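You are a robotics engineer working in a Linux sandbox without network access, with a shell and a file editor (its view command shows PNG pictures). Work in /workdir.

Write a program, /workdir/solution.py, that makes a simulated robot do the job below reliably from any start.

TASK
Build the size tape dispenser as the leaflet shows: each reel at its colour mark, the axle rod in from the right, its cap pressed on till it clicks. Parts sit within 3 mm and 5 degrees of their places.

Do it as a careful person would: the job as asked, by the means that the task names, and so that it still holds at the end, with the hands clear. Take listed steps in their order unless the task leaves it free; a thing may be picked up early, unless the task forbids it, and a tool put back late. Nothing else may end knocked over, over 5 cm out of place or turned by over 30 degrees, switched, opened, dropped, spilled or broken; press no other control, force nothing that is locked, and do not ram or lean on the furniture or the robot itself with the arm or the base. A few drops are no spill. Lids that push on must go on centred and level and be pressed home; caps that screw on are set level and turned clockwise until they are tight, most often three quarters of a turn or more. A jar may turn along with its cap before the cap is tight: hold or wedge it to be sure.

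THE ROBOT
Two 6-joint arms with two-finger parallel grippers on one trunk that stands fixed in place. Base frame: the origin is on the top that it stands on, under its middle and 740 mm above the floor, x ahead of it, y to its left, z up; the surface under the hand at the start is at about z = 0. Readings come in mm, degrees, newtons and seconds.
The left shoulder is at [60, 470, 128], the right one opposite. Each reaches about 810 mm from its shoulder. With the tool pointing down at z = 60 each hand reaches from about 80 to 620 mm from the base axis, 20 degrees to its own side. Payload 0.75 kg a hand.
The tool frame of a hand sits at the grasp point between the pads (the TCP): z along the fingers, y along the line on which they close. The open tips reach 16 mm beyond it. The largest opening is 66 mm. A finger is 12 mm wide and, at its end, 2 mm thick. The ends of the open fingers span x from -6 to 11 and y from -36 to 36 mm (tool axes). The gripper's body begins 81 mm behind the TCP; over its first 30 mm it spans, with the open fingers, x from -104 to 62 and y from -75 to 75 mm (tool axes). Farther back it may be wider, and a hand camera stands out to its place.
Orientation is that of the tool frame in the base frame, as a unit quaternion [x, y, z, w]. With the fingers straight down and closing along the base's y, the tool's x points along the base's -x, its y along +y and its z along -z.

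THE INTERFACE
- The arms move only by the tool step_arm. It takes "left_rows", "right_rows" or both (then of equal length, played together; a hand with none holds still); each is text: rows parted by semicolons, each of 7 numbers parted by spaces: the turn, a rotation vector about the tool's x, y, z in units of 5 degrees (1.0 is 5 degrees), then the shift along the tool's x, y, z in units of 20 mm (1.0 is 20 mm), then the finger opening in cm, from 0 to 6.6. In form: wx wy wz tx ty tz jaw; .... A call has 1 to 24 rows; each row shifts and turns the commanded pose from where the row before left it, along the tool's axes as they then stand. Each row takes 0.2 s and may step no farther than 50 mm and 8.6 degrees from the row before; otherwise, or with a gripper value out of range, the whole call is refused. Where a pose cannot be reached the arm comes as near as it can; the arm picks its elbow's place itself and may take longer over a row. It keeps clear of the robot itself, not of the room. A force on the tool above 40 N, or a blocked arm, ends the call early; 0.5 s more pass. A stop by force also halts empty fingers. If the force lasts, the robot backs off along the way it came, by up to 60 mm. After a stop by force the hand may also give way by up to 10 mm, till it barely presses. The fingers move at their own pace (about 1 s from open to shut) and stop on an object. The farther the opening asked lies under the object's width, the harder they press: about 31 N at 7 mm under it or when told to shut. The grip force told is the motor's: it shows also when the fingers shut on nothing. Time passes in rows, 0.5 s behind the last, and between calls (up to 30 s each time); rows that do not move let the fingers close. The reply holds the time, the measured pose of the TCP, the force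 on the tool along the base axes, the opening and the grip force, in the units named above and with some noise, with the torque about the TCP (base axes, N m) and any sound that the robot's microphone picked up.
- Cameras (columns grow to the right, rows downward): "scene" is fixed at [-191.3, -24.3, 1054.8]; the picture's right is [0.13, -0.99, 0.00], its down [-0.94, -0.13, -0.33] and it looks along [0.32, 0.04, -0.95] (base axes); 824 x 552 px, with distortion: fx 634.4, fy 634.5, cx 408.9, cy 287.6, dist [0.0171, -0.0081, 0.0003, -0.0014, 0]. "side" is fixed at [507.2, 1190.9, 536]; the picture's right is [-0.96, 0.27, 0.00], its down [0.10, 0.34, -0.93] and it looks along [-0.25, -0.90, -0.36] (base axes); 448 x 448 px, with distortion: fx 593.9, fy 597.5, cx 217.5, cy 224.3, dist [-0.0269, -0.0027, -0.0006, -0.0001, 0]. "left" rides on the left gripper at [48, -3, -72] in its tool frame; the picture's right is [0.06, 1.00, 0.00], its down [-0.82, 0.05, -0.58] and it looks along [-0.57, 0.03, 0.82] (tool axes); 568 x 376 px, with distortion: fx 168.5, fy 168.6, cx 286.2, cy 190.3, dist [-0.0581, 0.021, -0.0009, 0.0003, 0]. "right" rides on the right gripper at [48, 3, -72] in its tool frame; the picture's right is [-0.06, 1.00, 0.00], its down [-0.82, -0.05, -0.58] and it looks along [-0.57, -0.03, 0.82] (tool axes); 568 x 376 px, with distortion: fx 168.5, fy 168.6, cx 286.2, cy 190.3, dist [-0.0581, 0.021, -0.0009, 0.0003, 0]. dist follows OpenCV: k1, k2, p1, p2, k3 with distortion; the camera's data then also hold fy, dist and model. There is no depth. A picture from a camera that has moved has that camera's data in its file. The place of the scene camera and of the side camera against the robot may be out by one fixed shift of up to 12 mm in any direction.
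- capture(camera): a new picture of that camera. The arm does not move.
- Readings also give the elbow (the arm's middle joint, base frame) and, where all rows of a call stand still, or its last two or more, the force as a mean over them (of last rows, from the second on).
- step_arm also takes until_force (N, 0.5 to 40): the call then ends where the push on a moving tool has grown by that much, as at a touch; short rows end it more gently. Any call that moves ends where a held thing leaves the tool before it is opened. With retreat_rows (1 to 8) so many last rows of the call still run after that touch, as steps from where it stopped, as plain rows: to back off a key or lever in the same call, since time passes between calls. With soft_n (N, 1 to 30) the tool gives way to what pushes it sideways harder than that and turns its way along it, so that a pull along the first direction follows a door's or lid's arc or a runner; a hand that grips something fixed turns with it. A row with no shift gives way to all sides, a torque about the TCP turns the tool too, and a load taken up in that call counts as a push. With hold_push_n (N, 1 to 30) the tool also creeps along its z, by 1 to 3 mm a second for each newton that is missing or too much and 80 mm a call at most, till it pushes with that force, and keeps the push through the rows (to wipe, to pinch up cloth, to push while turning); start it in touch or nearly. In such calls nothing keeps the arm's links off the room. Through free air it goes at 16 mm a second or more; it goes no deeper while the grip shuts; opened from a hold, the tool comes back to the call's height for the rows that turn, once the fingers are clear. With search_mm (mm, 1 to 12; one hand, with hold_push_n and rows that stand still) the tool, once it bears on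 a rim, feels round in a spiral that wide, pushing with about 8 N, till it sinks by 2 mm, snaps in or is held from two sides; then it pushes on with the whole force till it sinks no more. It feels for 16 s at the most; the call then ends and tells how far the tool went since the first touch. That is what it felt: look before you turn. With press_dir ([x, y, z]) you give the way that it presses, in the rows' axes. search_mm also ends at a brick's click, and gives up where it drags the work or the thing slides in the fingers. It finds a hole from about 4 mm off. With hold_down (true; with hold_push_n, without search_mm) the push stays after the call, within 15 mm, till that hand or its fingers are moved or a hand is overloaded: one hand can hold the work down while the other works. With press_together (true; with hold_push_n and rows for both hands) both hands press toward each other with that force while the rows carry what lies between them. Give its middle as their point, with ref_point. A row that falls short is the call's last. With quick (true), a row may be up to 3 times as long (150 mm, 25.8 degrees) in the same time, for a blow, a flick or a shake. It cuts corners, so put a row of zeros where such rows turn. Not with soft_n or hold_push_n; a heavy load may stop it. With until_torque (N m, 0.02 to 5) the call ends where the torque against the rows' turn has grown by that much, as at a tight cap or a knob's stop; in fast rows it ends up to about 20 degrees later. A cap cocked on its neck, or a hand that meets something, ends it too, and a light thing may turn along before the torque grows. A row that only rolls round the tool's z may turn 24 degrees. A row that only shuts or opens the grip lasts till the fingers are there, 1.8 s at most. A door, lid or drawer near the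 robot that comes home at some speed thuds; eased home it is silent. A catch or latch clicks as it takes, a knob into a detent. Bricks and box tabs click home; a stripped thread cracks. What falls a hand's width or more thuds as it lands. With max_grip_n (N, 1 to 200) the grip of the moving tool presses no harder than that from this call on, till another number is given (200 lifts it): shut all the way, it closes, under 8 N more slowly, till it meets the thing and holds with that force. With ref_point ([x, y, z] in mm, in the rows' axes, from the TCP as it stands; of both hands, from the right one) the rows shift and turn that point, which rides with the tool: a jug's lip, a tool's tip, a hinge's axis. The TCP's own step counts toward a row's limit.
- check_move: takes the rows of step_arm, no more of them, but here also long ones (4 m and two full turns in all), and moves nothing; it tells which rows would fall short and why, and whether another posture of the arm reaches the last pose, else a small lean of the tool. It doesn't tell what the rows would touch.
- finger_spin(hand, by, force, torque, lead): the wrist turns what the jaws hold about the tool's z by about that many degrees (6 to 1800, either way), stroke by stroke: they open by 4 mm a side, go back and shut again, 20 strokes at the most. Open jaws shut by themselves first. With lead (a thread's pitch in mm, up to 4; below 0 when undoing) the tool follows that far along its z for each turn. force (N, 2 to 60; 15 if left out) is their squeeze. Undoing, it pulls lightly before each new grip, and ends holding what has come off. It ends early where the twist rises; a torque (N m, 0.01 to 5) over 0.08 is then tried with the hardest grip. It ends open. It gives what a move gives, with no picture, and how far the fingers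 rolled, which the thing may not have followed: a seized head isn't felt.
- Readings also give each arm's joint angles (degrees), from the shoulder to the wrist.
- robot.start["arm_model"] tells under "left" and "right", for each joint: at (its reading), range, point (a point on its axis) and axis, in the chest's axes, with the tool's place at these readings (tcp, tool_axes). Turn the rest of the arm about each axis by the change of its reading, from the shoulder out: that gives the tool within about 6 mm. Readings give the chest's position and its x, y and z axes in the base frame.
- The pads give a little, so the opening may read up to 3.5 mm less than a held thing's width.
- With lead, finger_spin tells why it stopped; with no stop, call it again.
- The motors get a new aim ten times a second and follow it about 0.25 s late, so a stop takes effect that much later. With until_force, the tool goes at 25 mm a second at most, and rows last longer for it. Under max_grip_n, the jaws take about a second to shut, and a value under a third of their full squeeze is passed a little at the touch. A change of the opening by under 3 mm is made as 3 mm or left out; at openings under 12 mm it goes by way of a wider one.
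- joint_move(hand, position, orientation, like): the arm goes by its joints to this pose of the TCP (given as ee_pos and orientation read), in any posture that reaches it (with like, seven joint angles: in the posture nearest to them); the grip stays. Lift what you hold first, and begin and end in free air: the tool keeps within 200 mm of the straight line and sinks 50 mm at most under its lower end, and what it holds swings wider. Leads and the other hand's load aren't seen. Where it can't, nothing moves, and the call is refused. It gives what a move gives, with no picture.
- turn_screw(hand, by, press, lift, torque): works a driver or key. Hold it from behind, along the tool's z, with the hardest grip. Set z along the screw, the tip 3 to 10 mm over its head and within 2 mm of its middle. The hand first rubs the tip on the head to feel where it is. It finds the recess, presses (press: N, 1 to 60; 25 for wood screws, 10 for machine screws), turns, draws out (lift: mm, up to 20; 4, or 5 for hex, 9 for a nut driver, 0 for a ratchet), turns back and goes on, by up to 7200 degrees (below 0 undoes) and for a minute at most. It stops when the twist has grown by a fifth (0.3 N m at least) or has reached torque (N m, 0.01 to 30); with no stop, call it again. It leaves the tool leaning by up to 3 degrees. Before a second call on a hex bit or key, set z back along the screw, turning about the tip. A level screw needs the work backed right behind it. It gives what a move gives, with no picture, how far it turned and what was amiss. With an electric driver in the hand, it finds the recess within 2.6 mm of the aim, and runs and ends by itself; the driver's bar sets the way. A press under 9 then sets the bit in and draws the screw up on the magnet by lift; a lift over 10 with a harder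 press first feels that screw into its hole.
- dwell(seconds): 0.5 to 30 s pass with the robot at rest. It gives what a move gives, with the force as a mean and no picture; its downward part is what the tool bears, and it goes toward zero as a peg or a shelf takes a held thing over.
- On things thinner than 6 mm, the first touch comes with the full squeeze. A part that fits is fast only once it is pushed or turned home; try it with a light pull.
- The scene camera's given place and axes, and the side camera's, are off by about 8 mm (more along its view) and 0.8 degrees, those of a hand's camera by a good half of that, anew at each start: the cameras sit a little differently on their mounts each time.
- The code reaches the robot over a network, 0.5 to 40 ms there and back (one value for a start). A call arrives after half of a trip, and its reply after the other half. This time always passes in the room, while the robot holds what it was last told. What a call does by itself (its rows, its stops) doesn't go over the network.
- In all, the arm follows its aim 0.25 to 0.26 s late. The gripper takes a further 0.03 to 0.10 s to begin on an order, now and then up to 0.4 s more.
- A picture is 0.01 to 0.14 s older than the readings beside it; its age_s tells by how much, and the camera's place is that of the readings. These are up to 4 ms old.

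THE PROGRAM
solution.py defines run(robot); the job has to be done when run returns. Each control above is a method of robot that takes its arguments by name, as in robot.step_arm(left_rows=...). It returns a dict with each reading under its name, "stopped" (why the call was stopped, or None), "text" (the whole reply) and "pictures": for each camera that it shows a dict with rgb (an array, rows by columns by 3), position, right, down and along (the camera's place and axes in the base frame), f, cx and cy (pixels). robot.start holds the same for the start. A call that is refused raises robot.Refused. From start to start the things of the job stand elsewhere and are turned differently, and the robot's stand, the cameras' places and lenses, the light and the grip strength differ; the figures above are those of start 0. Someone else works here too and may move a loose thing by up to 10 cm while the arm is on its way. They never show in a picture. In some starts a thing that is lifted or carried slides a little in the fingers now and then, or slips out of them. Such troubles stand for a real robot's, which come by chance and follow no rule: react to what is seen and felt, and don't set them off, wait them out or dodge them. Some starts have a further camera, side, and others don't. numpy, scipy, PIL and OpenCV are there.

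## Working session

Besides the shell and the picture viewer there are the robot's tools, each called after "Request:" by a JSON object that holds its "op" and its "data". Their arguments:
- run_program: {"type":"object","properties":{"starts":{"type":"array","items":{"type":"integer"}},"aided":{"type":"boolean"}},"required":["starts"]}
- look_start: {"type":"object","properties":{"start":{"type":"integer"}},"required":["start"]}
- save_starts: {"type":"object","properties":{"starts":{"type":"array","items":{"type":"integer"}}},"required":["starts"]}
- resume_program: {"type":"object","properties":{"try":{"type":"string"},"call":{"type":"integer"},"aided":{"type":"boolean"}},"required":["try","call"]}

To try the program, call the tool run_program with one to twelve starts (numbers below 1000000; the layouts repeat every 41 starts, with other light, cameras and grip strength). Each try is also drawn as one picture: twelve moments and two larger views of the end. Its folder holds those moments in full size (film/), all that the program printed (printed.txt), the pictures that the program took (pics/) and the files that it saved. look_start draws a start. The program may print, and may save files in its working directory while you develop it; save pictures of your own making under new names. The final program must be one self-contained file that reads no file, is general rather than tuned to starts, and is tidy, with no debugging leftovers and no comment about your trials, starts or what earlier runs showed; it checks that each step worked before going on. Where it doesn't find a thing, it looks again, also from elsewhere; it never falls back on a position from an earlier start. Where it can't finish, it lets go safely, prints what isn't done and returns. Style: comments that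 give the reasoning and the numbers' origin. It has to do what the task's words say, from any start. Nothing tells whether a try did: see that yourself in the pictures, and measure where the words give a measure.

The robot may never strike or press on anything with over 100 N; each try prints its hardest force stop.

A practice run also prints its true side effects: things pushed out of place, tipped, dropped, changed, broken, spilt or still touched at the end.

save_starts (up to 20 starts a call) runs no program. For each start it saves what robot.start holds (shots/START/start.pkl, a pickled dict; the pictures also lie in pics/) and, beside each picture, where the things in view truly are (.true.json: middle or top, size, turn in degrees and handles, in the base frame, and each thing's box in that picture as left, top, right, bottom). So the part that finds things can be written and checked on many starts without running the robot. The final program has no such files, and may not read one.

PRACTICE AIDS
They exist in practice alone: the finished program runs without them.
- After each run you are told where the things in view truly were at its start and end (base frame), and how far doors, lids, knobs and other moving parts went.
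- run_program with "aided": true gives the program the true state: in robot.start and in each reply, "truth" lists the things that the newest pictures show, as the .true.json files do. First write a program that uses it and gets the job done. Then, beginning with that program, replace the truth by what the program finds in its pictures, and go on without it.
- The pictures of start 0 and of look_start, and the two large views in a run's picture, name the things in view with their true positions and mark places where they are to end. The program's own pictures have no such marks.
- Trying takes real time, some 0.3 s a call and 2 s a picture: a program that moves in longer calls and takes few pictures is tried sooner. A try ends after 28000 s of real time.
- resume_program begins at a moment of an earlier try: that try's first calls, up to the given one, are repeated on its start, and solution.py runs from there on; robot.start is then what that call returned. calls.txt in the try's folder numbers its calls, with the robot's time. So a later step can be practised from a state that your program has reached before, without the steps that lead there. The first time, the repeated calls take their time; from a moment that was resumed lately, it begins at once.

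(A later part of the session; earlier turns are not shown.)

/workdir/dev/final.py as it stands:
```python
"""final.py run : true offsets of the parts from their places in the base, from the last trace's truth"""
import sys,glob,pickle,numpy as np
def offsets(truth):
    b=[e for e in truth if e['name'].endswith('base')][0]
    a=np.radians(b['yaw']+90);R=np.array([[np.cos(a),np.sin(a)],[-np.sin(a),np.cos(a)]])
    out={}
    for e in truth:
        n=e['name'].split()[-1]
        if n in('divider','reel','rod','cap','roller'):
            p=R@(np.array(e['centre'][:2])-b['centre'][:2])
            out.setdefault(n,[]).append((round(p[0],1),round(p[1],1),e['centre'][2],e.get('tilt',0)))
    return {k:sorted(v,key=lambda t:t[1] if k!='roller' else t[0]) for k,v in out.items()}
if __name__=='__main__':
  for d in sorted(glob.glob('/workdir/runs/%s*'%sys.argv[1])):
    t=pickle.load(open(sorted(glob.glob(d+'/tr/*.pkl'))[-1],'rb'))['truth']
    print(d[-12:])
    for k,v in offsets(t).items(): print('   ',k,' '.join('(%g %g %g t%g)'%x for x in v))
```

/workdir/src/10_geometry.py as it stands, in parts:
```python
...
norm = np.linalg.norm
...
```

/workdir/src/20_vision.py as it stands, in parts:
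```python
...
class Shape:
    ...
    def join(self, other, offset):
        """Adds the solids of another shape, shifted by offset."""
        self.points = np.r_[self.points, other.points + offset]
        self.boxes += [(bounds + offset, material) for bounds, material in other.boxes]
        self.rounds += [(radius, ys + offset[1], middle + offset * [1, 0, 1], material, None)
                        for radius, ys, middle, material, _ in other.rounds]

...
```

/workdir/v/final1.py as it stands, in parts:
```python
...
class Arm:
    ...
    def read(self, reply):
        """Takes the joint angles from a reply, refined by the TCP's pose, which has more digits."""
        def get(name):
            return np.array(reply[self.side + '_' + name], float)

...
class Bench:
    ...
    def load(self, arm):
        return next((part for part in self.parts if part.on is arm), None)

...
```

Request:
{"op": "run_program", "data": {"starts": [40,78,79,80,82,83,84,85,91,95,100,107], "aided": false}}

```text
start 40: the program ran to its end; ended at 1176 s after 791 calls; force stops 0; side effects: none; picture: runs/041_start40/film.png
truly, at the start (base frame, mm): tape dispenser base middle [329.0, 17.0, 14.0], turned -94.0 degrees; plywood divider middle [332.0, 370.0, 43.0], turned -94.0 degrees; plywood divider middle [329.0, 328.0, 43.0], turned -94.0 degrees; plywood divider middle [327.0, 286.0, 43.0], turned -94.0 degrees; plywood divider middle [324.0, 245.0, 43.0], turned -94.0 degrees; plywood divider middle [321.0, 203.0, 43.0], turned -94.0 degrees; size tape reel middle [359.0, -280.0, 20.0], turned -90.0 degrees; size tape reel middle [253.0, -190.0, 20.0], turned -105.0 degrees; size tape reel middle [359.0, -198.0, 20.0], turned -10.0 degrees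; size tape reel middle [275.0, -280.0, 20.0], turned 30.0 degrees; axle rod middle [347.0, -415.0, 26.0], turned -90.0 degrees; guide roller middle [347.0, -339.0, 26.0], turned -90.0 degrees; guide roller middle [347.0, -377.0, 26.0], turned -90.0 degrees; end cap middle [453.0, -237.0, 18.0], turned -8.0 degrees; reel board middle [347.0, -300.0, 13.0], turned -90.0 degrees; tape dispenser leaflet middle [598.0, -23.0, 133.0], turned -92.0 degrees
truly, at the end (base frame, mm): tape dispenser base middle [329.0, 17.0, 14.0], turned -94.0 degrees; plywood divider middle [338.0, 100.0, 48.0], turned -94.0 degrees; plywood divider middle [336.0, 58.0, 48.0], turned -94.0 degrees; plywood divider middle [333.0, 17.0, 48.0], turned -94.0 degrees; plywood divider middle [330.0, -25.0, 48.0], turned -94.0 degrees; plywood divider middle [327.0, -67.0, 48.0], turned -94.0 degrees; size tape reel middle [337.0, 79.0, 49.0], turned 177.0 degrees; size tape reel middle [335.0, 37.0, 50.0], turned 176.0 degrees; size tape reel middle [332.0, -5.0, 49.0], turned -4.0 degrees; size tape reel middle [328.0, -46.0, 50.0], turned 174.0 degrees; axle rod middle [333.0, 14.0, 49.0], turned -4.0 degrees; guide roller middle [370.0, 13.0, 77.0], turned -4.0 degrees; guide roller middle [296.0, 18.0, 77.0], turned -4.0 degrees; end cap middle [339.0, 116.0, 49.0], turned 176.0 degrees; hemmed pair of shorts middle [332.0, -576.0, 32.0], its own corners (two of the hem, then the upper outer ends) [[317.0, -557.0, 1.0], [319.0, -639.0, 1.0], [383.0, -635.0, 3.0], [384.0, -515.0, 2.0]], the middle of its top edge [394.0, -573.0, 2.0], 16% lying open; teal t-shirt middle [380.0, 585.0, 32.0], its own corners (two of the hem, then the upper outer ends) [[301.0, 580.0, 1.0], [373.0, 588.0,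 1.0], [429.0, 486.0, 1.0], [325.0, 661.0, 1.0]], the middle of its top edge [464.0, 562.0, 5.0], 20% lying open
The dispenser is built.

start 78: the program ran to its end; ended at 1289 s after 873 calls; force stops 0; side effects: none; picture: runs/041_start78/film.png
truly, at the start (base frame, mm): tape dispenser base middle [328.0, -8.0, 14.0], turned -88.0 degrees; plywood divider middle [332.0, 358.0, 43.0], turned -101.0 degrees; plywood divider middle [324.0, 317.0, 43.0], turned -101.0 degrees; plywood divider middle [316.0, 276.0, 43.0], turned -101.0 degrees; plywood divider middle [308.0, 235.0, 43.0], turned -101.0 degrees; plywood divider middle [300.0, 193.0, 43.0], turned -101.0 degrees; size tape reel middle [359.0, -280.0, 20.0], turned -90.0 degrees; size tape reel middle [290.0, -175.0, 20.0], turned 132.0 degrees; size tape reel middle [399.0, -181.0, 20.0], turned 61.0 degrees; size tape reel middle [275.0, -280.0, 20.0], turned 30.0 degrees; axle rod middle [347.0, -415.0, 26.0], turned -90.0 degrees; guide roller middle [347.0, -339.0, 26.0], turned -90.0 degrees; guide roller middle [347.0, -377.0, 26.0], turned -90.0 degrees; end cap middle [540.0, -300.0, 10.0], turned -19.0 degrees; tape dispenser leaflet middle [604.0, -16.0, 133.0], turned -89.0 degrees; divider holder middle [316.0, 276.0, 10.0], turned -101.0 degrees
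truly, at the end (base frame, mm): tape dispenser base middle [328.0, -8.0, 14.0], turned -88.0 degrees; plywood divider middle [329.0, 76.0, 48.0], turned -88.0 degrees; plywood divider middle [331.0, 34.0, 48.0], turned -88.0 degrees; plywood divider middle [332.0, -8.0, 48.0], turned -88.0 degrees; plywood divider middle [333.0, -50.0, 48.0], turned -88.0 degrees; plywood divider middle [334.0, -92.0, 48.0], turned -88.0 degrees; size tape reel middle [332.0, 56.0, 50.0], turned -178.0 degrees; size tape reel middle [332.0, 14.0, 49.0], turned -177.0 degrees; size tape reel middle [334.0, -28.0, 50.0], turned 2.0 degrees; size tape reel middle [335.0, -70.0, 50.0], turned -178.0 degrees; axle rod middle [332.0, -10.0, 49.0], turned 2.0 degrees; guide roller middle [369.0, -6.0, 77.0], turned 2.0 degrees; guide roller middle [295.0, -10.0, 77.0], turned 2.0 degrees; end cap middle [329.0, 91.0, 49.0], turned 2.0 degrees; hemmed pair of shorts middle [331.0, -576.0, 32.0], its own corners (two of the hem, then the upper outer ends) [[317.0, -557.0, 1.0], [319.0, -640.0, 1.0], [383.0, -636.0, 3.0], [384.0, -515.0, 2.0]], the middle of its top edge [394.0, -573.0, 2.0], 16% lying open; teal t-shirt middle [380.0, 584.0, 32.0], its own corners (two of the hem, then the upper outer ends) [[301.0, 580.0, 1.0], [373.0, 588.0, 1.0], [429.0, 486.0, 1.0], [325.0, 661.0, 1.0]], the middle of its top edge [464.0, 562.0, 5.0], 20% lying open
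The dispenser is built.

start 79: the program ran to its end; ended at 1079 s after 735 calls; force stops 0; side effects: none; picture: runs/041_start79/film.png
truly, at the start (base frame, mm): tape dispenser base middle [287.0, 0.0, 14.0], turned -90.0 degrees; plywood divider middle [280.0, 366.0, 43.0], turned -93.0 degrees; plywood divider middle [278.0, 324.0, 43.0], turned -93.0 degrees; plywood divider middle [276.0, 282.0, 43.0], turned -93.0 degrees; plywood divider middle [273.0, 240.0, 43.0], turned -93.0 degrees; plywood divider middle [271.0, 198.0, 43.0], turned -93.0 degrees; size tape reel middle [309.0, -280.0, 20.0], turned -90.0 degrees; size tape reel middle [96.0, -138.0, 12.0], turned -130.0 degrees; size tape reel middle [320.0, -173.0, 20.0], turned -32.0 degrees; size tape reel middle [225.0, -280.0, 20.0], turned 30.0 degrees; axle rod middle [297.0, -415.0, 26.0], turned -90.0 degrees; guide roller middle [297.0, -339.0, 26.0], turned -90.0 degrees; guide roller middle [297.0, -377.0, 26.0], turned -90.0 degrees; end cap middle [370.0, -287.0, 18.0], turned -106.0 degrees; teal t-shirt middle [330.0, 584.0, 32.0], its own corners (two of the hem, then the upper outer ends) [[251.0, 580.0, 1.0], [323.0, 588.0, 1.0], [379.0, 486.0, 1.0], [275.0, 661.0, 1.0]], the middle of its top edge [414.0, 562.0, 5.0], 20% lying open; reel board middle [297.0, -300.0, 13.0], turned -90.0 degrees
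truly, at the end (base frame, mm): tape dispenser base middle [288.0, -2.0, 14.0], turned -90.0 degrees; plywood divider middle [291.0, 82.0, 48.0], turned -90.0 degrees; plywood divider middle [291.0, 40.0, 48.0], turned -90.0 degrees; plywood divider middle [292.0, -2.0, 48.0], turned -90.0 degrees; plywood divider middle [292.0, -44.0, 48.0], turned -90.0 degrees; plywood divider middle [292.0, -86.0, 48.0], turned -90.0 degrees; size tape reel middle [291.0, 60.0, 49.0], turned -1.0 degrees; size tape reel middle [292.0, 19.0, 50.0], turned -180.0 degrees; size tape reel middle [292.0, -23.0, 49.0], turned 0.0 degrees; size tape reel middle [291.0, -64.0, 50.0], turned -180.0 degrees; axle rod middle [292.0, -5.0, 49.0], turned 0.0 degrees; guide roller middle [329.0, -3.0, 77.0], turned 1.0 degrees; guide roller middle [255.0, -4.0, 77.0], turned 0.0 degrees; end cap middle [291.0, 96.0, 49.0], turned 0.0 degrees; hemmed pair of shorts middle [282.0, -576.0, 32.0], its own corners (two of the hem, then the upper outer ends) [[267.0, -557.0, 1.0], [269.0, -639.0, 1.0], [333.0, -635.0, 3.0], [334.0, -515.0, 2.0]], the middle of its top edge [344.0, -573.0, 2.0], 16% lying open; teal t-shirt middle [330.0, 584.0, 32.0], its own corners (two of the hem, then the upper outer ends) [[251.0, 580.0, 1.0], [323.0, 588.0, 1.0], [379.0, 486.0, 1.0], [275.0, 661.0, 1.0]], the middle of its top edge [414.0, 562.0, 5.0], 20% lying open
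The dispenser is built.

start 80: the program ran to its end; ended at 1172 s after 800 calls; force stops 0; side effects: none; picture: runs/041_start80/film.png
truly, at the start (base frame, mm): tape dispenser base middle [335.0, 21.0, 14.0], turned -96.0 degrees; plywood divider middle [327.0, 371.0, 43.0], turned -90.0 degrees; plywood divider middle [326.0, 329.0, 43.0], turned -90.0 degrees; plywood divider middle [326.0, 287.0, 43.0], turned -90.0 degrees; plywood divider middle [326.0, 245.0, 43.0], turned -90.0 degrees; plywood divider middle [326.0, 203.0, 43.0], turned -90.0 degrees; size tape reel middle [353.0, -284.0, 20.0], turned -87.0 degrees; size tape reel middle [174.0, -122.0, 12.0], turned -159.0 degrees; size tape reel middle [353.0, -168.0, 20.0], turned 160.0 degrees; size tape reel middle [269.0, -288.0, 20.0], turned 33.0 degrees; axle rod middle [348.0, -420.0, 26.0], turned -87.0 degrees; guide roller middle [344.0, -344.0, 26.0], turned -87.0 degrees; guide roller middle [346.0, -382.0, 26.0], turned -87.0 degrees; end cap middle [452.0, -261.0, 18.0], turned 107.0 degrees; tape dispenser leaflet middle [588.0, 20.0, 133.0], turned -89.0 degrees; reel board middle [342.0, -304.0, 13.0], turned -87.0 degrees
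truly, at the end (base frame, mm): tape dispenser base middle [335.0, 21.0, 14.0], turned -96.0 degrees; plywood divider middle [348.0, 104.0, 48.0], turned -96.0 degrees; plywood divider middle [344.0, 62.0, 48.0], turned -96.0 degrees; plywood divider middle [340.0, 20.0, 48.0], turned -96.0 degrees; plywood divider middle [336.0, -22.0, 48.0], turned -96.0 degrees; plywood divider middle [331.0, -63.0, 48.0], turned -96.0 degrees; size tape reel middle [347.0, 83.0, 49.0], turned -6.0 degrees; size tape reel middle [341.0, 40.0, 49.0], turned 173.0 degrees; size tape reel middle [337.0, 0.0, 49.0], turned 174.0 degrees; size tape reel middle [331.0, -43.0, 50.0], turned 174.0 degrees; axle rod middle [340.0, 17.0, 49.0], turned -6.0 degrees; guide roller middle [376.0, 16.0, 77.0], turned 174.0 degrees; guide roller middle [303.0, 25.0, 77.0], turned 174.0 degrees; end cap middle [350.0, 118.0, 49.0], turned -6.0 degrees; hemmed pair of shorts middle [332.0, -576.0, 32.0], its own corners (two of the hem, then the upper outer ends) [[317.0, -557.0, 1.0], [319.0, -639.0, 1.0], [383.0, -635.0, 3.0], [384.0, -515.0, 2.0]], the middle of its top edge [394.0, -573.0, 2.0], 16% lying open; teal t-shirt middle [380.0, 585.0, 32.0], its own corners (two of the hem, then the upper outer ends) [[301.0, 580.0, 1.0], [373.0, 588.0, 1.0], [429.0, 486.0, 1.0], [325.0, 661.0, 1.0]], the middle of its top edge [464.0, 562.0, 5.0], 20% lying open
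The dispenser is built.

start 82: the program ran to its end; ended at 1172 s after 787 calls; force stops 0; side effects: none; picture: runs/041_start82/film.png
truly, at the start (base frame, mm): tape dispenser base middle [282.0, 63.0, 14.0], turned -87.0 degrees; plywood divider middle [277.0, 414.0, 43.0], turned -90.0 degrees; plywood divider middle [277.0, 372.0, 43.0], turned -90.0 degrees; plywood divider middle [277.0, 330.0, 43.0], turned -90.0 degrees; plywood divider middle [277.0, 288.0, 43.0], turned -90.0 degrees; plywood divider middle [277.0, 246.0, 43.0], turned -90.0 degrees; size tape reel middle [309.0, -230.0, 20.0], turned -90.0 degrees; size tape reel middle [159.0, -124.0, 16.0], turned -130.0 degrees; size tape reel middle [279.0, -142.0, 20.0], turned 60.0 degrees; size tape reel middle [63.0, -132.0, 12.0], turned 30.0 degrees; axle rod middle [297.0, -365.0, 26.0], turned -90.0 degrees; guide roller middle [297.0, -289.0, 26.0], turned -90.0 degrees; guide roller middle [297.0, -327.0, 26.0], turned -90.0 degrees; end cap middle [395.0, -174.0, 18.0], turned -56.0 degrees; tape dispenser leaflet middle [555.0, 52.0, 133.0], turned -89.0 degrees; reel board middle [297.0, -250.0, 13.0], turned -90.0 degrees
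truly, at the end (base frame, mm): tape dispenser base middle [282.0, 63.0, 14.0], turned -87.0 degrees; plywood divider middle [282.0, 147.0, 48.0], turned -87.0 degrees; plywood divider middle [284.0, 105.0, 48.0], turned -87.0 degrees; plywood divider middle [286.0, 64.0, 48.0], turned -87.0 degrees; plywood divider middle [289.0, 22.0, 48.0], turned -87.0 degrees; plywood divider middle [291.0, -21.0, 48.0], turned -87.0 degrees; size tape reel middle [282.0, 127.0, 49.0], turned 3.0 degrees; size tape reel middle [285.0, 84.0, 49.0], turned 2.0 degrees; size tape reel middle [286.0, 44.0, 50.0], turned -176.0 degrees; size tape reel middle [291.0, 1.0, 50.0], turned -177.0 degrees; axle rod middle [287.0, 61.0, 49.0], turned 3.0 degrees; guide roller middle [324.0, 66.0, 77.0], turned 3.0 degrees; guide roller middle [249.0, 60.0, 77.0], turned 3.0 degrees; end cap middle [282.0, 162.0, 49.0], turned -177.0 degrees; hemmed pair of shorts middle [281.0, -526.0, 32.0], its own corners (two of the hem, then the upper outer ends) [[267.0, -507.0, 1.0], [269.0, -589.0, 1.0], [333.0, -585.0, 3.0], [334.0, -465.0, 2.0]], the middle of its top edge [344.0, -523.0, 2.0], 16% lying open; teal t-shirt middle [330.0, 634.0, 32.0], its own corners (two of the hem, then the upper outer ends) [[251.0, 630.0, 1.0], [323.0, 638.0, 1.0], [379.0, 536.0, 1.0], [275.0, 711.0, 1.0]], the middle of its top edge [414.0, 612.0, 5.0], 20% lying open
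The dispenser is built.

start 83: the program ran to its end; ended at 1180 s after 801 calls; force stops 0; side effects: none; picture: runs/041_start83/film.png
truly, at the start (base frame, mm): tape dispenser base middle [281.0, 75.0, 14.0], turned -83.0 degrees; plywood divider middle [277.0, 414.0, 43.0], turned -90.0 degrees; plywood divider middle [277.0, 372.0, 43.0], turned -90.0 degrees; plywood divider middle [277.0, 330.0, 43.0], turned -90.0 degrees; plywood divider middle [277.0, 288.0, 43.0], turned -90.0 degrees; plywood divider middle [277.0, 246.0, 43.0], turned -90.0 degrees; size tape reel middle [309.0, -230.0, 20.0], turned -90.0 degrees; size tape reel middle [197.0, -132.0, 20.0], turned -142.0 degrees; size tape reel middle [309.0, -148.0, 20.0], turned -10.0 degrees; size tape reel middle [225.0, -230.0, 20.0], turned 30.0 degrees; axle rod middle [297.0, -365.0, 26.0], turned -90.0 degrees; guide roller middle [297.0, -289.0, 26.0], turned -90.0 degrees; guide roller middle [297.0, -327.0, 26.0], turned -90.0 degrees; end cap middle [545.0, -183.0, 10.0], turned 93.0 degrees; tape dispenser leaflet middle [533.0, 71.0, 133.0], turned -92.0 degrees; reel board middle [297.0, -250.0, 13.0], turned -90.0 degrees
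truly, at the end (base frame, mm): tape dispenser base middle [282.0, 75.0, 14.0], turned -83.0 degrees; plywood divider middle [276.0, 158.0, 48.0], turned -83.0 degrees; plywood divider middle [281.0, 117.0, 48.0], turned -83.0 degrees; plywood divider middle [285.0, 75.0, 48.0], turned -83.0 degrees; plywood divider middle [290.0, 33.0, 48.0], turned -83.0 degrees; plywood divider middle [295.0, -8.0, 48.0], turned -83.0 degrees; size tape reel middle [277.0, 137.0, 50.0], turned -174.0 degrees; size tape reel middle [282.0, 96.0, 50.0], turned -173.0 degrees; size tape reel middle [288.0, 55.0, 50.0], turned 6.0 degrees; size tape reel middle [293.0, 12.0, 50.0], turned -174.0 degrees; axle rod middle [286.0, 73.0, 49.0], turned 7.0 degrees; guide roller middle [322.0, 80.0, 77.0], turned 7.0 degrees; guide roller middle [249.0, 70.0, 77.0], turned 7.0 degrees; end cap middle [274.0, 174.0, 49.0], turned -173.0 degrees; hemmed pair of shorts middle [281.0, -526.0, 32.0], its own corners (two of the hem, then the upper outer ends) [[267.0, -507.0, 1.0], [269.0, -589.0, 1.0], [333.0, -585.0, 3.0], [334.0, -465.0, 2.0]], the middle of its top edge [344.0, -523.0, 2.0], 16% lying open; teal t-shirt middle [330.0, 634.0, 32.0], its own corners (two of the hem, then the upper outer ends) [[251.0, 630.0, 1.0], [323.0, 638.0, 1.0], [379.0, 536.0, 1.0], [275.0, 711.0, 1.0]], the middle of its top edge [414.0, 612.0, 5.0], 20% lying open
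The dispenser is built.

start 84: the program ran to its end; ended at 1273 s after 867 calls; force stops 0; side effects: none; picture: runs/041_start84/film.png
truly, at the start (base frame, mm): tape dispenser base middle [279.0, 19.0, 14.0], turned -81.0 degrees; plywood divider middle [277.0, 364.0, 43.0], turned -90.0 degrees; plywood divider middle [277.0, 322.0, 43.0], turned -90.0 degrees; plywood divider middle [277.0, 280.0, 43.0], turned -90.0 degrees; plywood divider middle [277.0, 238.0, 43.0], turned -90.0 degrees; plywood divider middle [277.0, 196.0, 43.0], turned -90.0 degrees; size tape reel middle [296.0, -285.0, 20.0], turned -94.0 degrees; size tape reel middle [165.0, -178.0, 18.0], turned -136.0 degrees; size tape reel middle [301.0, -203.0, 20.0], turned -14.0 degrees; size tape reel middle [212.0, -279.0, 20.0], turned 26.0 degrees; axle rod middle [275.0, -419.0, 26.0], turned -94.0 degrees; guide roller middle [280.0, -343.0, 26.0], turned -94.0 degrees; guide roller middle [278.0, -381.0, 26.0], turned -94.0 degrees; end cap middle [472.0, -306.0, 10.0], turned 143.0 degrees; tape dispenser leaflet middle [538.0, 22.0, 133.0], turned -92.0 degrees; divider holder middle [277.0, 280.0, 10.0], turned -90.0 degrees
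truly, at the end (base frame, mm): tape dispenser base middle [279.0, 19.0, 14.0], turned -81.0 degrees; plywood divider middle [270.0, 103.0, 48.0], turned -81.0 degrees; plywood divider middle [277.0, 62.0, 48.0], turned -81.0 degrees; plywood divider middle [284.0, 20.0, 48.0], turned -81.0 degrees; plywood divider middle [290.0, -21.0, 48.0], turned -81.0 degrees; plywood divider middle [297.0, -63.0, 48.0], turned -81.0 degrees; size tape reel middle [274.0, 84.0, 50.0], turned -171.0 degrees; size tape reel middle [279.0, 41.0, 50.0], turned 9.0 degrees; size tape reel middle [285.0, -1.0, 50.0], turned 8.0 degrees; size tape reel middle [295.0, -41.0, 50.0], turned -171.0 degrees; axle rod middle [284.0, 18.0, 49.0], turned 9.0 degrees; guide roller middle [320.0, 27.0, 77.0], turned 9.0 degrees; guide roller middle [247.0, 13.0, 77.0], turned 9.0 degrees; end cap middle [268.0, 118.0, 49.0], turned 9.0 degrees; hemmed pair of shorts middle [281.0, -576.0, 32.0], its own corners (two of the hem, then the upper outer ends) [[267.0, -557.0, 1.0], [269.0, -640.0, 1.0], [333.0, -636.0, 3.0], [334.0, -515.0, 2.0]], the middle of its top edge [344.0, -573.0, 2.0], 16% lying open; teal t-shirt middle [330.0, 584.0, 32.0], its own corners (two of the hem, then the upper outer ends) [[251.0, 580.0, 1.0], [323.0, 588.0, 1.0], [379.0, 486.0, 1.0], [275.0, 661.0, 1.0]], the middle of its top edge [414.0, 562.0, 5.0], 20% lying open
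The dispenser is built.

start 85: the program ran to its end; ended at 1146 s after 807 calls; force stops 0; side effects: none; picture: runs/041_start85/film.png
truly, at the start (base frame, mm): tape dispenser base middle [337.0, 0.0, 14.0], turned -90.0 degrees; plywood divider middle [327.0, 364.0, 43.0], turned -90.0 degrees; plywood divider middle [327.0, 322.0, 43.0], turned -90.0 degrees; plywood divider middle [327.0, 280.0, 43.0], turned -90.0 degrees; plywood divider middle [327.0, 238.0, 43.0], turned -90.0 degrees; plywood divider middle [327.0, 196.0, 43.0], turned -90.0 degrees; size tape reel middle [359.0, -280.0, 20.0], turned -90.0 degrees; size tape reel middle [292.0, -162.0, 20.0], turned 56.0 degrees; size tape reel middle [399.0, -186.0, 20.0], turned -173.0 degrees; size tape reel middle [275.0, -280.0, 20.0], turned 30.0 degrees; axle rod middle [347.0, -415.0, 26.0], turned -90.0 degrees; guide roller middle [347.0, -339.0, 26.0], turned -90.0 degrees; guide roller middle [347.0, -377.0, 26.0], turned -90.0 degrees; end cap middle [545.0, -251.0, 10.0], turned -94.0 degrees; tape dispenser leaflet middle [581.0, 9.0, 133.0], turned -88.0 degrees; reel board middle [347.0, -300.0, 13.0], turned -90.0 degrees
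truly, at the end (base frame, mm): tape dispenser base middle [337.0, 0.0, 14.0], turned -90.0 degrees; plywood divider middle [341.0, 84.0, 48.0], turned -90.0 degrees; plywood divider middle [341.0, 42.0, 48.0], turned -90.0 degrees; plywood divider middle [341.0, 0.0, 48.0], turned -90.0 degrees; plywood divider middle [341.0, -42.0, 48.0], turned -90.0 degrees; plywood divider middle [342.0, -84.0, 48.0], turned -90.0 degrees; size tape reel middle [342.0, 64.0, 50.0], turned 180.0 degrees; size tape reel middle [340.0, 22.0, 50.0], turned 180.0 degrees; size tape reel middle [342.0, -22.0, 49.0], turned 179.0 degrees; size tape reel middle [341.0, -63.0, 49.0], turned 179.0 degrees; axle rod middle [341.0, -3.0, 49.0], turned 0.0 degrees; guide roller middle [378.0, -2.0, 77.0], turned 0.0 degrees; guide roller middle [304.0, -2.0, 77.0], turned 0.0 degrees; end cap middle [341.0, 99.0, 49.0], turned 0.0 degrees; hemmed pair of shorts middle [331.0, -576.0, 32.0], its own corners (two of the hem, then the upper outer ends) [[317.0, -557.0, 1.0], [319.0, -640.0, 1.0], [383.0, -636.0, 3.0], [384.0, -515.0, 2.0]], the middle of its top edge [394.0, -573.0, 2.0], 16% lying open; teal t-shirt middle [380.0, 584.0, 32.0], its own corners (two of the hem, then the upper outer ends) [[301.0, 580.0, 1.0], [373.0, 588.0, 1.0], [429.0, 486.0, 1.0], [325.0, 661.0, 1.0]], the middle of its top edge [464.0, 562.0, 5.0], 20% lying open
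The dispenser is built.

start 91: the program ran to its end; ended at 1116 s after 774 calls; force stops 0; side effects: none; picture: runs/041_start91/film.png
truly, at the start (base frame, mm): tape dispenser base middle [282.0, 4.0, 14.0], turned -87.0 degrees; plywood divider middle [279.0, 373.0, 43.0], turned -95.0 degrees; plywood divider middle [276.0, 331.0, 43.0], turned -95.0 degrees; plywood divider middle [272.0, 289.0, 43.0], turned -95.0 degrees; plywood divider middle [269.0, 247.0, 43.0], turned -95.0 degrees; plywood divider middle [266.0, 205.0, 43.0], turned -95.0 degrees; size tape reel middle [312.0, -275.0, 20.0], turned -88.0 degrees; size tape reel middle [34.0, -153.0, 12.0], turned -31.0 degrees; size tape reel middle [309.0, -193.0, 20.0], turned -8.0 degrees; size tape reel middle [216.0, -261.0, 20.0], turned -94.0 degrees; axle rod middle [304.0, -410.0, 26.0], turned -88.0 degrees; guide roller middle [302.0, -334.0, 26.0], turned -88.0 degrees; guide roller middle [303.0, -372.0, 26.0], turned -88.0 degrees; end cap middle [372.0, -253.0, 18.0], turned -162.0 degrees; reel board middle [301.0, -295.0, 13.0], turned -88.0 degrees; tape dispenser leaflet middle [550.0, -19.0, 133.0], turned -88.0 degrees
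truly, at the end (base frame, mm): tape dispenser base middle [282.0, 4.0, 14.0], turned -87.0 degrees; plywood divider middle [281.0, 88.0, 48.0], turned -87.0 degrees; plywood divider middle [284.0, 46.0, 48.0], turned -87.0 degrees; plywood divider middle [286.0, 4.0, 48.0], turned -87.0 degrees; plywood divider middle [288.0, -38.0, 48.0], turned -87.0 degrees; plywood divider middle [291.0, -80.0, 48.0], turned -87.0 degrees; size tape reel middle [280.0, 67.0, 50.0], turned -177.0 degrees; size tape reel middle [284.0, 24.0, 49.0], turned 3.0 degrees; size tape reel middle [287.0, -17.0, 49.0], turned 3.0 degrees; size tape reel middle [290.0, -58.0, 50.0], turned 3.0 degrees; axle rod middle [286.0, 0.0, 49.0], turned 3.0 degrees; guide roller middle [323.0, 5.0, 77.0], turned 3.0 degrees; guide roller middle [249.0, 2.0, 77.0], turned 3.0 degrees; end cap middle [281.0, 101.0, 49.0], turned 3.0 degrees; hemmed pair of shorts middle [282.0, -576.0, 32.0], its own corners (two of the hem, then the upper outer ends) [[267.0, -557.0, 1.0], [269.0, -639.0, 1.0], [333.0, -635.0, 3.0], [334.0, -515.0, 2.0]], the middle of its top edge [344.0, -573.0, 2.0], 16% lying open; teal t-shirt middle [330.0, 584.0, 32.0], its own corners (two of the hem, then the upper outer ends) [[251.0, 580.0, 1.0], [323.0, 588.0, 1.0], [379.0, 486.0, 1.0], [275.0, 661.0, 1.0]], the middle of its top edge [414.0, 562.0, 5.0], 20% lying open
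The dispenser is built.

start 95: the program ran to its end; ended at 1161 s after 803 calls; force stops 0; side effects: none; picture: runs/041_start95/film.png
truly, at the start (base frame, mm): tape dispenser base middle [337.0, 0.0, 14.0], turned -90.0 degrees; plywood divider middle [327.0, 364.0, 43.0], turned -90.0 degrees; plywood divider middle [327.0, 322.0, 43.0], turned -90.0 degrees; plywood divider middle [327.0, 280.0, 43.0], turned -90.0 degrees; plywood divider middle [327.0, 238.0, 43.0], turned -90.0 degrees; plywood divider middle [327.0, 196.0, 43.0], turned -90.0 degrees; size tape reel middle [371.0, -286.0, 20.0], turned -90.0 degrees; size tape reel middle [67.0, -192.0, 12.0], turned 101.0 degrees; size tape reel middle [345.0, -205.0, 20.0], turned -42.0 degrees; size tape reel middle [147.0, -195.0, 12.0], turned -85.0 degrees; axle rod middle [360.0, -421.0, 26.0], turned -90.0 degrees; guide roller middle [359.0, -345.0, 26.0], turned -90.0 degrees; guide roller middle [360.0, -383.0, 26.0], turned -90.0 degrees; end cap middle [430.0, -264.0, 18.0], turned 43.0 degrees; reel board middle [359.0, -306.0, 13.0], turned -90.0 degrees; tape dispenser leaflet middle [590.0, -10.0, 133.0], turned -91.0 degrees
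truly, at the end (base frame, mm): tape dispenser base middle [337.0, 0.0, 14.0], turned -90.0 degrees; plywood divider middle [341.0, 84.0, 48.0], turned -90.0 degrees; plywood divider middle [341.0, 42.0, 48.0], turned -90.0 degrees; plywood divider middle [341.0, 0.0, 48.0], turned -90.0 degrees; plywood divider middle [341.0, -42.0, 48.0], turned -90.0 degrees; plywood divider middle [342.0, -84.0, 48.0], turned -90.0 degrees; size tape reel middle [341.0, 62.0, 50.0], turned 0.0 degrees; size tape reel middle [342.0, 22.0, 50.0], turned -180.0 degrees; size tape reel middle [341.0, -21.0, 49.0], turned 0.0 degrees; size tape reel middle [343.0, -64.0, 50.0], turned 179.0 degrees; axle rod middle [341.0, -2.0, 49.0], turned 0.0 degrees; guide roller middle [378.0, 0.0, 77.0], turned 0.0 degrees; guide roller middle [304.0, 0.0, 77.0], turned 0.0 degrees; end cap middle [341.0, 99.0, 49.0], turned -180.0 degrees; hemmed pair of shorts middle [331.0, -576.0, 32.0], its own corners (two of the hem, then the upper outer ends) [[317.0, -557.0, 1.0], [319.0, -640.0, 1.0], [383.0, -636.0, 3.0], [384.0, -515.0, 2.0]], the middle of its top edge [394.0, -573.0, 2.0], 16% lying open; teal t-shirt middle [380.0, 584.0, 32.0], its own corners (two of the hem, then the upper outer ends) [[301.0, 580.0, 1.0], [373.0, 588.0, 1.0], [429.0, 486.0, 1.0], [325.0, 661.0, 1.0]], the middle of its top edge [464.0, 562.0, 5.0], 20% lying open
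The dispenser is built.

start 100: the program ran to its end; ended at 1275 s after 865 calls; force stops 0; side effects: none; picture: runs/041_start100/film.png
truly, at the start (base frame, mm): tape dispenser base middle [280.0, 73.0, 14.0], turned -95.0 degrees; plywood divider middle [289.0, 419.0, 43.0], turned -105.0 degrees; plywood divider middle [278.0, 378.0, 43.0], turned -105.0 degrees; plywood divider middle [267.0, 338.0, 43.0], turned -105.0 degrees; plywood divider middle [256.0, 297.0, 43.0], turned -105.0 degrees; plywood divider middle [245.0, 257.0, 43.0], turned -105.0 degrees; size tape reel middle [309.0, -230.0, 20.0], turned -90.0 degrees; size tape reel middle [219.0, -106.0, 19.0], turned 112.0 degrees; size tape reel middle [343.0, -106.0, 19.0], turned -158.0 degrees; size tape reel middle [225.0, -230.0, 20.0], turned 30.0 degrees; axle rod middle [297.0, -365.0, 26.0], turned -90.0 degrees; guide roller middle [297.0, -289.0, 26.0], turned -90.0 degrees; guide roller middle [297.0, -327.0, 26.0], turned -90.0 degrees; end cap middle [522.0, -226.0, 10.0], turned 22.0 degrees; reel board middle [297.0, -250.0, 13.0], turned -90.0 degrees; tape dispenser leaflet middle [542.0, 23.0, 133.0], turned -90.0 degrees
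truly, at the end (base frame, mm): tape dispenser base middle [280.0, 73.0, 14.0], turned -95.0 degrees; plywood divider middle [291.0, 157.0, 48.0], turned -94.0 degrees; plywood divider middle [288.0, 115.0, 48.0], turned -95.0 degrees; plywood divider middle [285.0, 73.0, 48.0], turned -95.0 degrees; plywood divider middle [281.0, 31.0, 48.0], turned -95.0 degrees; plywood divider middle [278.0, -11.0, 48.0], turned -95.0 degrees; size tape reel middle [288.0, 136.0, 49.0], turned -5.0 degrees; size tape reel middle [287.0, 94.0, 50.0], turned -4.0 degrees; size tape reel middle [284.0, 52.0, 50.0], turned 175.0 degrees; size tape reel middle [278.0, 9.0, 50.0], turned 175.0 degrees; axle rod middle [285.0, 69.0, 49.0], turned -5.0 degrees; guide roller middle [322.0, 70.0, 77.0], turned 175.0 degrees; guide roller middle [247.0, 77.0, 77.0], turned -5.0 degrees; end cap middle [293.0, 170.0, 49.0], turned -5.0 degrees; hemmed pair of shorts middle [281.0, -526.0, 32.0], its own corners (two of the hem, then the upper outer ends) [[267.0, -507.0, 1.0], [269.0, -590.0, 1.0], [333.0, -586.0, 3.0], [334.0, -465.0, 2.0]], the middle of its top edge [344.0, -523.0, 2.0], 16% lying open; teal t-shirt middle [330.0, 634.0, 32.0], its own corners (two of the hem, then the upper outer ends) [[251.0, 630.0, 1.0], [323.0, 638.0, 1.0], [379.0, 536.0, 1.0], [275.0, 711.0, 1.0]], the middle of its top edge [414.0, 612.0, 5.0], 20% lying open
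Looking again: there is no room to grasp the yellow reel.
The dispenser is built.

start 107: the program ran to its end; ended at 1207 s after 822 calls; force stops 0; side effects: none; picture: runs/041_start107/film.png
truly, at the start (base frame, mm): tape dispenser base middle [278.0, -10.0, 14.0], turned -88.0 degrees; plywood divider middle [277.0, 364.0, 43.0], turned -90.0 degrees; plywood divider middle [277.0, 322.0, 43.0], turned -90.0 degrees; plywood divider middle [277.0, 280.0, 43.0], turned -90.0 degrees; plywood divider middle [277.0, 238.0, 43.0], turned -90.0 degrees; plywood divider middle [277.0, 196.0, 43.0], turned -90.0 degrees; size tape reel middle [309.0, -280.0, 20.0], turned -90.0 degrees; size tape reel middle [225.0, -198.0, 20.0], turned -50.0 degrees; size tape reel middle [317.0, -174.0, 20.0], turned 106.0 degrees; size tape reel middle [225.0, -280.0, 20.0], turned 30.0 degrees; axle rod middle [297.0, -415.0, 26.0], turned -90.0 degrees; guide roller middle [297.0, -339.0, 26.0], turned -90.0 degrees; guide roller middle [297.0, -377.0, 26.0], turned -90.0 degrees; end cap middle [450.0, -296.0, 10.0], turned 177.0 degrees; reel board middle [297.0, -300.0, 13.0], turned -90.0 degrees; tape dispenser leaflet middle [539.0, 12.0, 133.0], turned -89.0 degrees
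truly, at the end (base frame, mm): tape dispenser base middle [278.0, -10.0, 14.0], turned -87.0 degrees; plywood divider middle [278.0, 75.0, 48.0], turned -87.0 degrees; plywood divider middle [280.0, 33.0, 48.0], turned -87.0 degrees; plywood divider middle [282.0, -9.0, 48.0], turned -87.0 degrees; plywood divider middle [284.0, -51.0, 48.0], turned -87.0 degrees; plywood divider middle [286.0, -94.0, 48.0], turned -88.0 degrees; size tape reel middle [279.0, 54.0, 49.0], turned 3.0 degrees; size tape reel middle [280.0, 12.0, 50.0], turned 2.0 degrees; size tape reel middle [284.0, -29.0, 50.0], turned 3.0 degrees; size tape reel middle [285.0, -72.0, 50.0], turned -179.0 degrees; axle rod middle [283.0, -12.0, 49.0], turned 3.0 degrees; guide roller middle [319.0, -7.0, 77.0], turned 3.0 degrees; guide roller middle [246.0, -11.0, 77.0], turned 3.0 degrees; end cap middle [278.0, 89.0, 49.0], turned 3.0 degrees; hemmed pair of shorts middle [281.0, -576.0, 32.0], its own corners (two of the hem, then the upper outer ends) [[267.0, -557.0, 1.0], [269.0, -640.0, 1.0], [333.0, -636.0, 3.0], [334.0, -515.0, 2.0]], the middle of its top edge [344.0, -573.0, 2.0], 16% lying open; teal t-shirt middle [330.0, 584.0, 32.0], its own corners (two of the hem, then the upper outer ends) [[251.0, 580.0, 1.0], [323.0, 588.0, 1.0], [379.0, 486.0, 1.0], [275.0, 661.0, 1.0]], the middle of its top edge [414.0, 562.0, 5.0], 20% lying open
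The dispenser is built.
```

```bash
cd /workdir; ls runs/041_start40 | head; cat > dev/judge.py <<'EOF'
import numpy as np,sys
# base x y yaw | 5 dividers | 4 reels | rod | 2 rollers | cap, each x y z yaw, copied from the tool's reply
def judge(text):
  for line in text.strip().split('\n'):
    s,rest=line.split(':');v=np.array(rest.replace('|',' ').split(),float);b,p=v[:3],v[3:].reshape(-1,4)
    a=np.radians(b[2]+90);R=np.array([[np.cos(a),np.sin(a)],[-np.sin(a),np.cos(a)]])
    want=np.array([(4.2,y,48) for y in(84,42,0,-42,-84)]+[(4.2,y,50) for y in(63,21,-21,-63)]+[(4.2,-2.5,50),(41.2,0,77),(-32.8,0,77),(4.2,98.5,50)])
    e=np.linalg.norm(np.c_[(p[:,:2]-b[:2])@R.T,p[:,2]]-want,axis=1);t=np.abs((p[:,3]-b[2]+45)%90-45)
    print(s,' '.join('%s %.1f/%d°'%(n,e[k].max(),t[k].max()) for n,k in dict(div=slice(0,5),reel=slice(5,9),rod=slice(9,10),roller=slice(10,12),cap=slice(12,13)).items()))
if __name__=='__main__': judge(sys.stdin.read())
EOF
python dev/judge.py <<'EOF'
40: 329 17 -94|338 100 48 -94 336 58 48 -94 333 17 48 -94 330 -25 48 -94 327 -67 48 -94|337 79 49 177 335 37 50 176 332 -5 49 -4 328 -46 50 174|333 14 49 -4|370 13 77 -4 296 18 77 -4|339 116 49 176
78: 328 -8 -88|329 76 48 -88 331 34 48 -88 332 -8 48 -88 333 -50 48 -88 334 -92 48 -88|332 56 50 -178 332 14 49 -177 334 -28 50 2 335 -70 50 -178|332 -10 49 2|369 -6 77 2 295 -10 77 2|329 91 49 2
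79: 288 -2 -90|291 82 48 -90 291 40 48 -90 292 -2 48 -90 292 -44 48 -90 292 -86 48 -90|291 60 49 -1 292 19 50 -180 292 -23 49 0 291 -64 50 -180|292 -5 49 0|329 -3 77 1 255 -4 77 0|291 96 49 0
80: 335 21 -96|348 104 48 -96 344 62 48 -96 340 20 48 -96 336 -22 48 -96 331 -63 48 -96|347 83 49 -6 341 40 49 173 337 0 49 174 331 -43 50 174|340 17 49 -6|376 16 77 174 303 25 77 174|350 118 49 -6
82: 282 63 -87|282 147 48 -87 284 105 48 -87 286 64 48 -87 289 22 48 -87 291 -21 48 -87|282 127 49 3 285 84 49 2 286 44 50 -176 291 1 50 -177|287 61 49 3|324 66 77 3 249 60 77 3|282 162 49 -177
83: 282 75 -83|276 158 48 -83 281 117 48 -83 285 75 48 -83 290 33 48 -83 295 -8 48 -83|277 137 50 -174 282 96 50 -173 288 55 50 6 293 12 50 -174|286 73 49 7|322 80 77 7 249 70 77 7|274 174 49 -173
84: 279 19 -81|270 103 48 -81 277 62 48 -81 284 20 48 -81 290 -21 48 -81 297 -63 48 -81|274 84 50 -171 279 41 50 9 285 -1 50 8 295 -41 50 -171|284 18 49 9|320 27 77 9 247 13 77 9|268 118 49 9
85: 337 0 -90|341 84 48 -90 341 42 48 -90 341 0 48 -90 341 -42 48 -90 342 -84 48 -90|342 64 50 180 340 22 50 180 342 -22 49 179 341 -63 49 179|341 -3 49 0|378 -2 77 0 304 -2 77 0|341 99 49 0
91: 282 4 -87|281 88 48 -87 284 46 48 -87 286 4 48 -87 288 -38 48 -87 291 -80 48 -87|280 67 50 -177 284 24 49 3 287 -17 49 3 290 -58 50 3|286 0 49 3|323 5 77 3 249 2 77 3|281 101 49 3
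95: 337 0 -90|341 84 48 -90 341 42 48 -90 341 0 48 -90 341 -42 48 -90 342 -84 48 -90|341 62 50 0 342 22 50 -180 341 -21 49 0 343 -64 50 179|341 -2 49 0|378 0 77 0 304 0 77 0|341 99 49 -180
100: 280 73 -95|291 157 48 -94 288 115 48 -95 285 73 48 -95 281 31 48 -95 278 -11 48 -95|288 136 49 -5 287 94 50 -4 284 52 50 175 278 9 50 175|285 69 49 -5|322 70 77 175 247 77 77 -5|293 170 49 -5
107: 278 -10 -87|278 75 48 -87 280 33 48 -87 282 -9 48 -87 284 -51 48 -87 286 -94 48 -88|279 54 49 3 280 12 50 2 284 -29 50 3 285 -72 50 -179|283 -12 49 3|319 -7 77 3 246 -11 77 3|278 89 49 3
EOF
head -c 600 runs/041_start40/calls.txt; for d in runs/041_*; do echo $d $(grep -ciE "snap|click" $d/calls.txt) $(grep -ciE "thud" $d/calls.txt); done; ls runs/041_start40/film
```

```text
calls.txt
film
film.png
pics
printed.txt
solution.py
40 div 1.2/0° reel 1.3/2° rod 1.0/0° roller 1.3/0° cap 1.8/0°
78 div 1.1/0° reel 2.2/1° rod 1.1/0° roller 0.9/0° cap 1.1/0°
79 div 1.2/0° reel 1.9/1° rod 1.1/0° roller 2.0/1° cap 1.6/0°
80 div 1.4/0° reel 1.8/1° rod 1.8/0° roller 0.8/0° cap 1.2/0°
82 div 0.9/0° reel 2.2/1° rod 1.2/0° roller 1.3/0° cap 1.4/0°
83 div 1.5/0° reel 1.8/1° rod 1.1/0° roller 1.1/0° cap 1.2/0°
84 div 1.0/0° reel 2.5/1° rod 1.4/0° roller 1.6/0° cap 1.5/0°
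85 div 0.8/0° reel 1.6/1° rod 1.1/0° roller 2.0/0° cap 1.1/0°
91 div 0.8/0° reel 2.9/0° rod 2.0/0° roller 1.2/0° cap 1.9/0°
95 div 0.8/0° reel 2.1/1° rod 1.1/0° roller 0.2/0° cap 1.1/0°
100 div 1.1/1° reel 2.0/1° rod 1.8/0° roller 1.2/0° cap 1.3/0°
107 div 0.9/1° reel 1.9/2° rod 1.2/0° roller 1.0/0° cap 1.4/0°
1 2.1 s dwell
2 4.1 s dwell
3 4.9 s step_arm
4 9.0 s step_arm
5 9.8 s step_arm
6 12.1 s step_arm
7 12.2 s capture
8 27.0 s step_arm
9 28.1 s dwell
10 28.1 s capture
11 32.3 s step_arm
12 33.3 s dwell
13 33.4 s capture
14 36.9 s step_arm
15 37.9 s dwell
16 38.0 s capture
17 43.0 s step_arm
18 44.1 s dwell
19 44.1 s capture
20 47.6 s step_arm
21 48.7 s dwell
22 48.7 s capture
23 52.0 s step_arm
24 53.1 s dwell
25 53.1 s capture
26 56.0 s step_arm
27 57.0 s dwell
28 57.1 s capture
29 62.4 s step_arm
30 63.5 s dwell
31 63.5 s capture
32 68.9 s step_arm
33 73.3 s step_arm
34 74.3 s dwell
35 74.3 s runs/041_start100 0 0
runs/041_start107 0 0
runs/041_start40 0 0
runs/041_start78 0 0
runs/041_start79 0 0
runs/041_start80 0 0
runs/041_start82 0 0
runs/041_start83 0 0
runs/041_start84 0 0
runs/041_start85 0 0
runs/041_start91 0 0
runs/041_start95 0 0
00_0s.png
01_43s.png
02_80s.png
03_116s.png
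04_192s.png
05_266s.png
06_409s.png
07_563s.png
08_737s.png
09_861s.png
10_1020s.png
11_1176s.png
```

View /workdir/runs/041_start40/film.png

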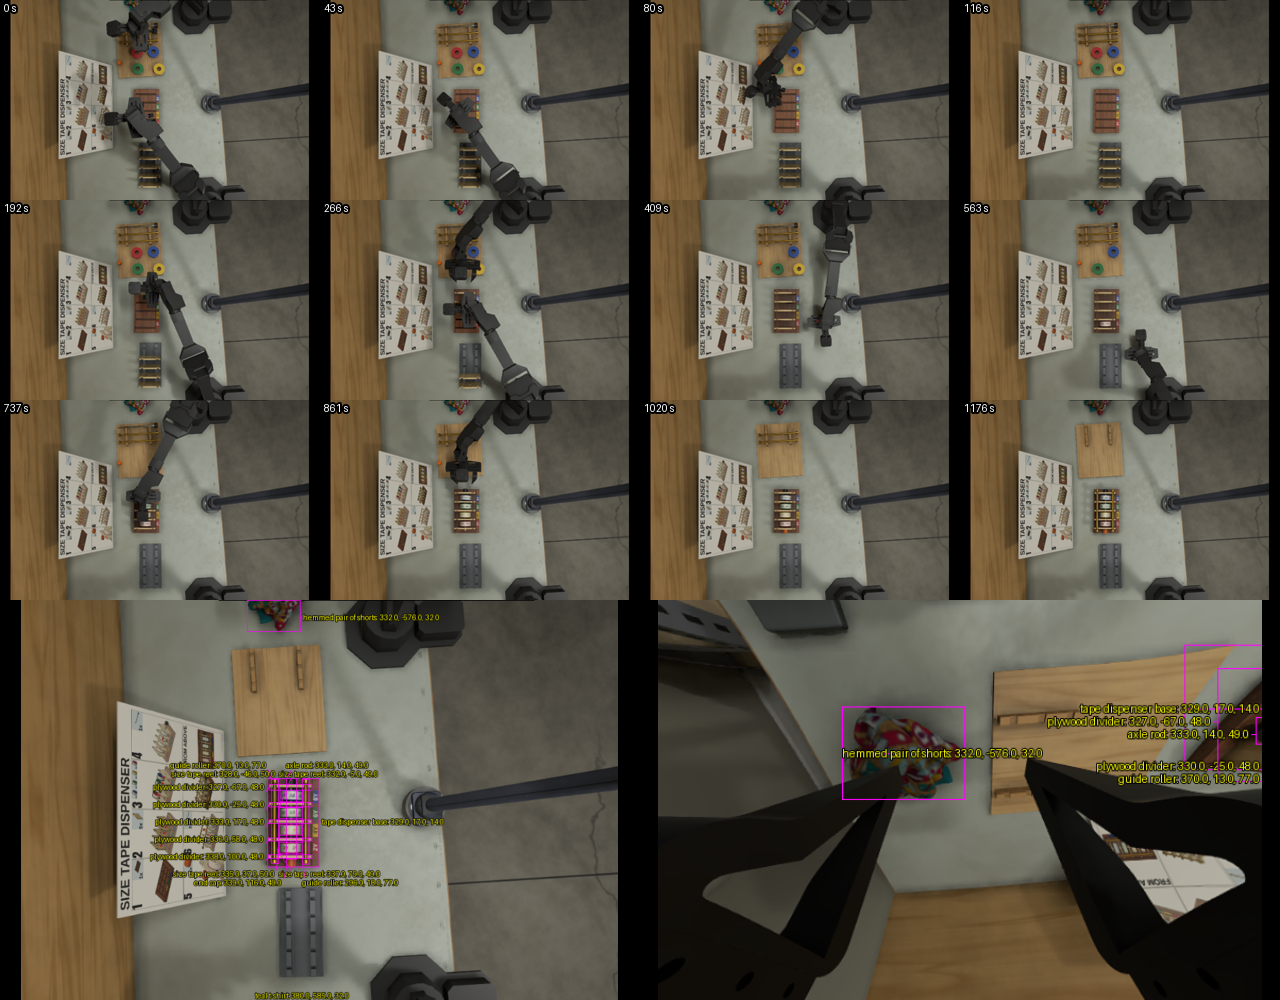

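```bash
cd /workdir/dev; cat > reels.py <<'EOF'
import sys,glob,pickle,re,os,numpy as np
from final import offsets
rows=[]
for d in sorted(glob.glob('/workdir/runs/03[2-46]*')):
    if not os.path.exists(d+'/end.pkl'): continue
    t=pickle.load(open(d+'/end.pkl','rb'));o=offsets(t);log=open(d+'/log.txt').read()
    if len(o.get('reel',[]))!=4 or len(o.get('divider',[]))!=5: continue
    dv=np.array(o['divider'])[:,:3];rl=np.array(o['reel'])[:,:3]
    fitx=np.polyval(np.polyfit(dv[:,1],dv[:,0],1),rl[:,1]);y0=dv[:,1].mean()
    for c,r,fx,y in zip(('blue','green','yellow','red'),rl,fitx,(-63,-21,21,63)):
        m=re.findall(r'check %s reel True \[(.*?)\]'%c,log)
        if m and abs(r[1]-y)<5 and r[2]>45:
            a,b=np.array(m[0].split(),float),np.array(m[-1].split(),float)
            rows.append([r[0]-fx,r[1]-y0-y,r[2],*a[:3],*b[:3],y,len(m)])
r=np.array(rows);np.set_printoptions(precision=2,suppress=True,linewidth=200)
print(len(r),'true x y z | first check | last check');print('mean',r.mean(0));print('std ',r.std(0));print('min ',r.min(0));print('max ',r.max(0))
print('corr x',np.corrcoef(r[:,0],r[:,6])[0,1],'corr y',np.corrcoef(r[:,1],r[:,7])[0,1],'first/last x',np.corrcoef(r[:,3],r[:,6])[0,1])
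print('hist true x',np.histogram(r[:,0],np.arange(-3,3.1,.5))[0]);print('hist seen x',np.histogram(r[:,6],np.arange(-3,3.1,.5))[0]);print('hist first x',np.histogram(r[:,3],np.arange(-3,3.1,.5))[0])
print('hist true y',np.histogram(r[:,1],np.arange(-3,3.1,.5))[0]);print('hist seen y',np.histogram(r[:,7],np.arange(-3,3.1,.5))[0])
n=np.hypot(r[:,6],r[:,7]);print('seen norm',np.percentile(n,[50,90,99,100]));print(r[np.argsort(-np.hypot(r[:,0],r[:,1]))[:10]])
EOF
python reels.py; cat ../shots/0/*.true.json 2>/dev/null | head -c 1500; ls ../shots | head -3
```

```text
105 true x y z | first check | last check
mean [-0.07  0.26 49.68 -0.29 -0.21  0.53 -0.35  0.06  0.51  1.4   4.46]
std  [ 0.86  1.14  0.47  0.75  1.61  0.37  0.68  0.81  0.34 46.76  2.59]
min  [ -2.    -2.84  49.    -2.17  -4.26  -0.17  -2.04  -1.63  -0.2  -63.     2.  ]
max  [ 1.95  5.06 50.    1.1   4.92  1.38  1.46  1.66  1.3  63.   11.  ]
corr x 0.7881615689259803 corr y 0.666063951855533 first/last x 0.7513147468351024
hist true x [ 0  1  6  9 13 25 25 16  6  4  0  0]
hist seen x [ 0  1  3 14 29 21 26  8  3  0  0  0]
hist first x [ 0  1  4 16 23 19 25 13  4  0  0  0]
hist true y [ 1  0  2  7 10 21 25 19 15  1  1  0]
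hist seen y [ 0  0  1 11 16 23 18 19 16  1  0  0]
seen norm [1.04 1.61 1.87 2.12]
[[  0.56   5.06  50.    -0.16  -0.27   0.15  -0.71  -0.29   0.23  21.     8.  ]
 [  0.49   4.86  50.     1.02  -0.94   0.39   0.47   1.17   0.32 -21.     8.  ]
 [  0.32   4.66  50.     0.01  -0.77  -0.01   0.44  -0.05   0.02 -63.     8.  ]
 [  0.87  -2.84  50.     0.17   0.4    0.86  -0.73  -1.42   0.91  63.     8.  ]
 [ -1.     2.    49.     0.33   2.37   0.12  -0.67   1.66   0.15 -63.     4.  ]
 [  1.12  -1.82  50.    -0.97  -2.31   0.99   0.53  -1.33   0.54  63.     9.  ]
 [  1.95   0.68  50.     0.53   0.38   0.54   0.53   0.4    0.82  21.     6.  ]
 [ -2.    -0.28  50.    -1.55  -3.36   0.39  -1.78  -0.59   0.38 -63.     8.  ]
 [ -2.     0.    49.    -0.88  -0.65   0.29  -0.94  -0.58   0.29 -21.     3.  ]
 [ -2.     0.    49.    -1.27  -0.78   0.72  -1.    -0.42   0.29  63.     3.  ]]
0
1
10
```

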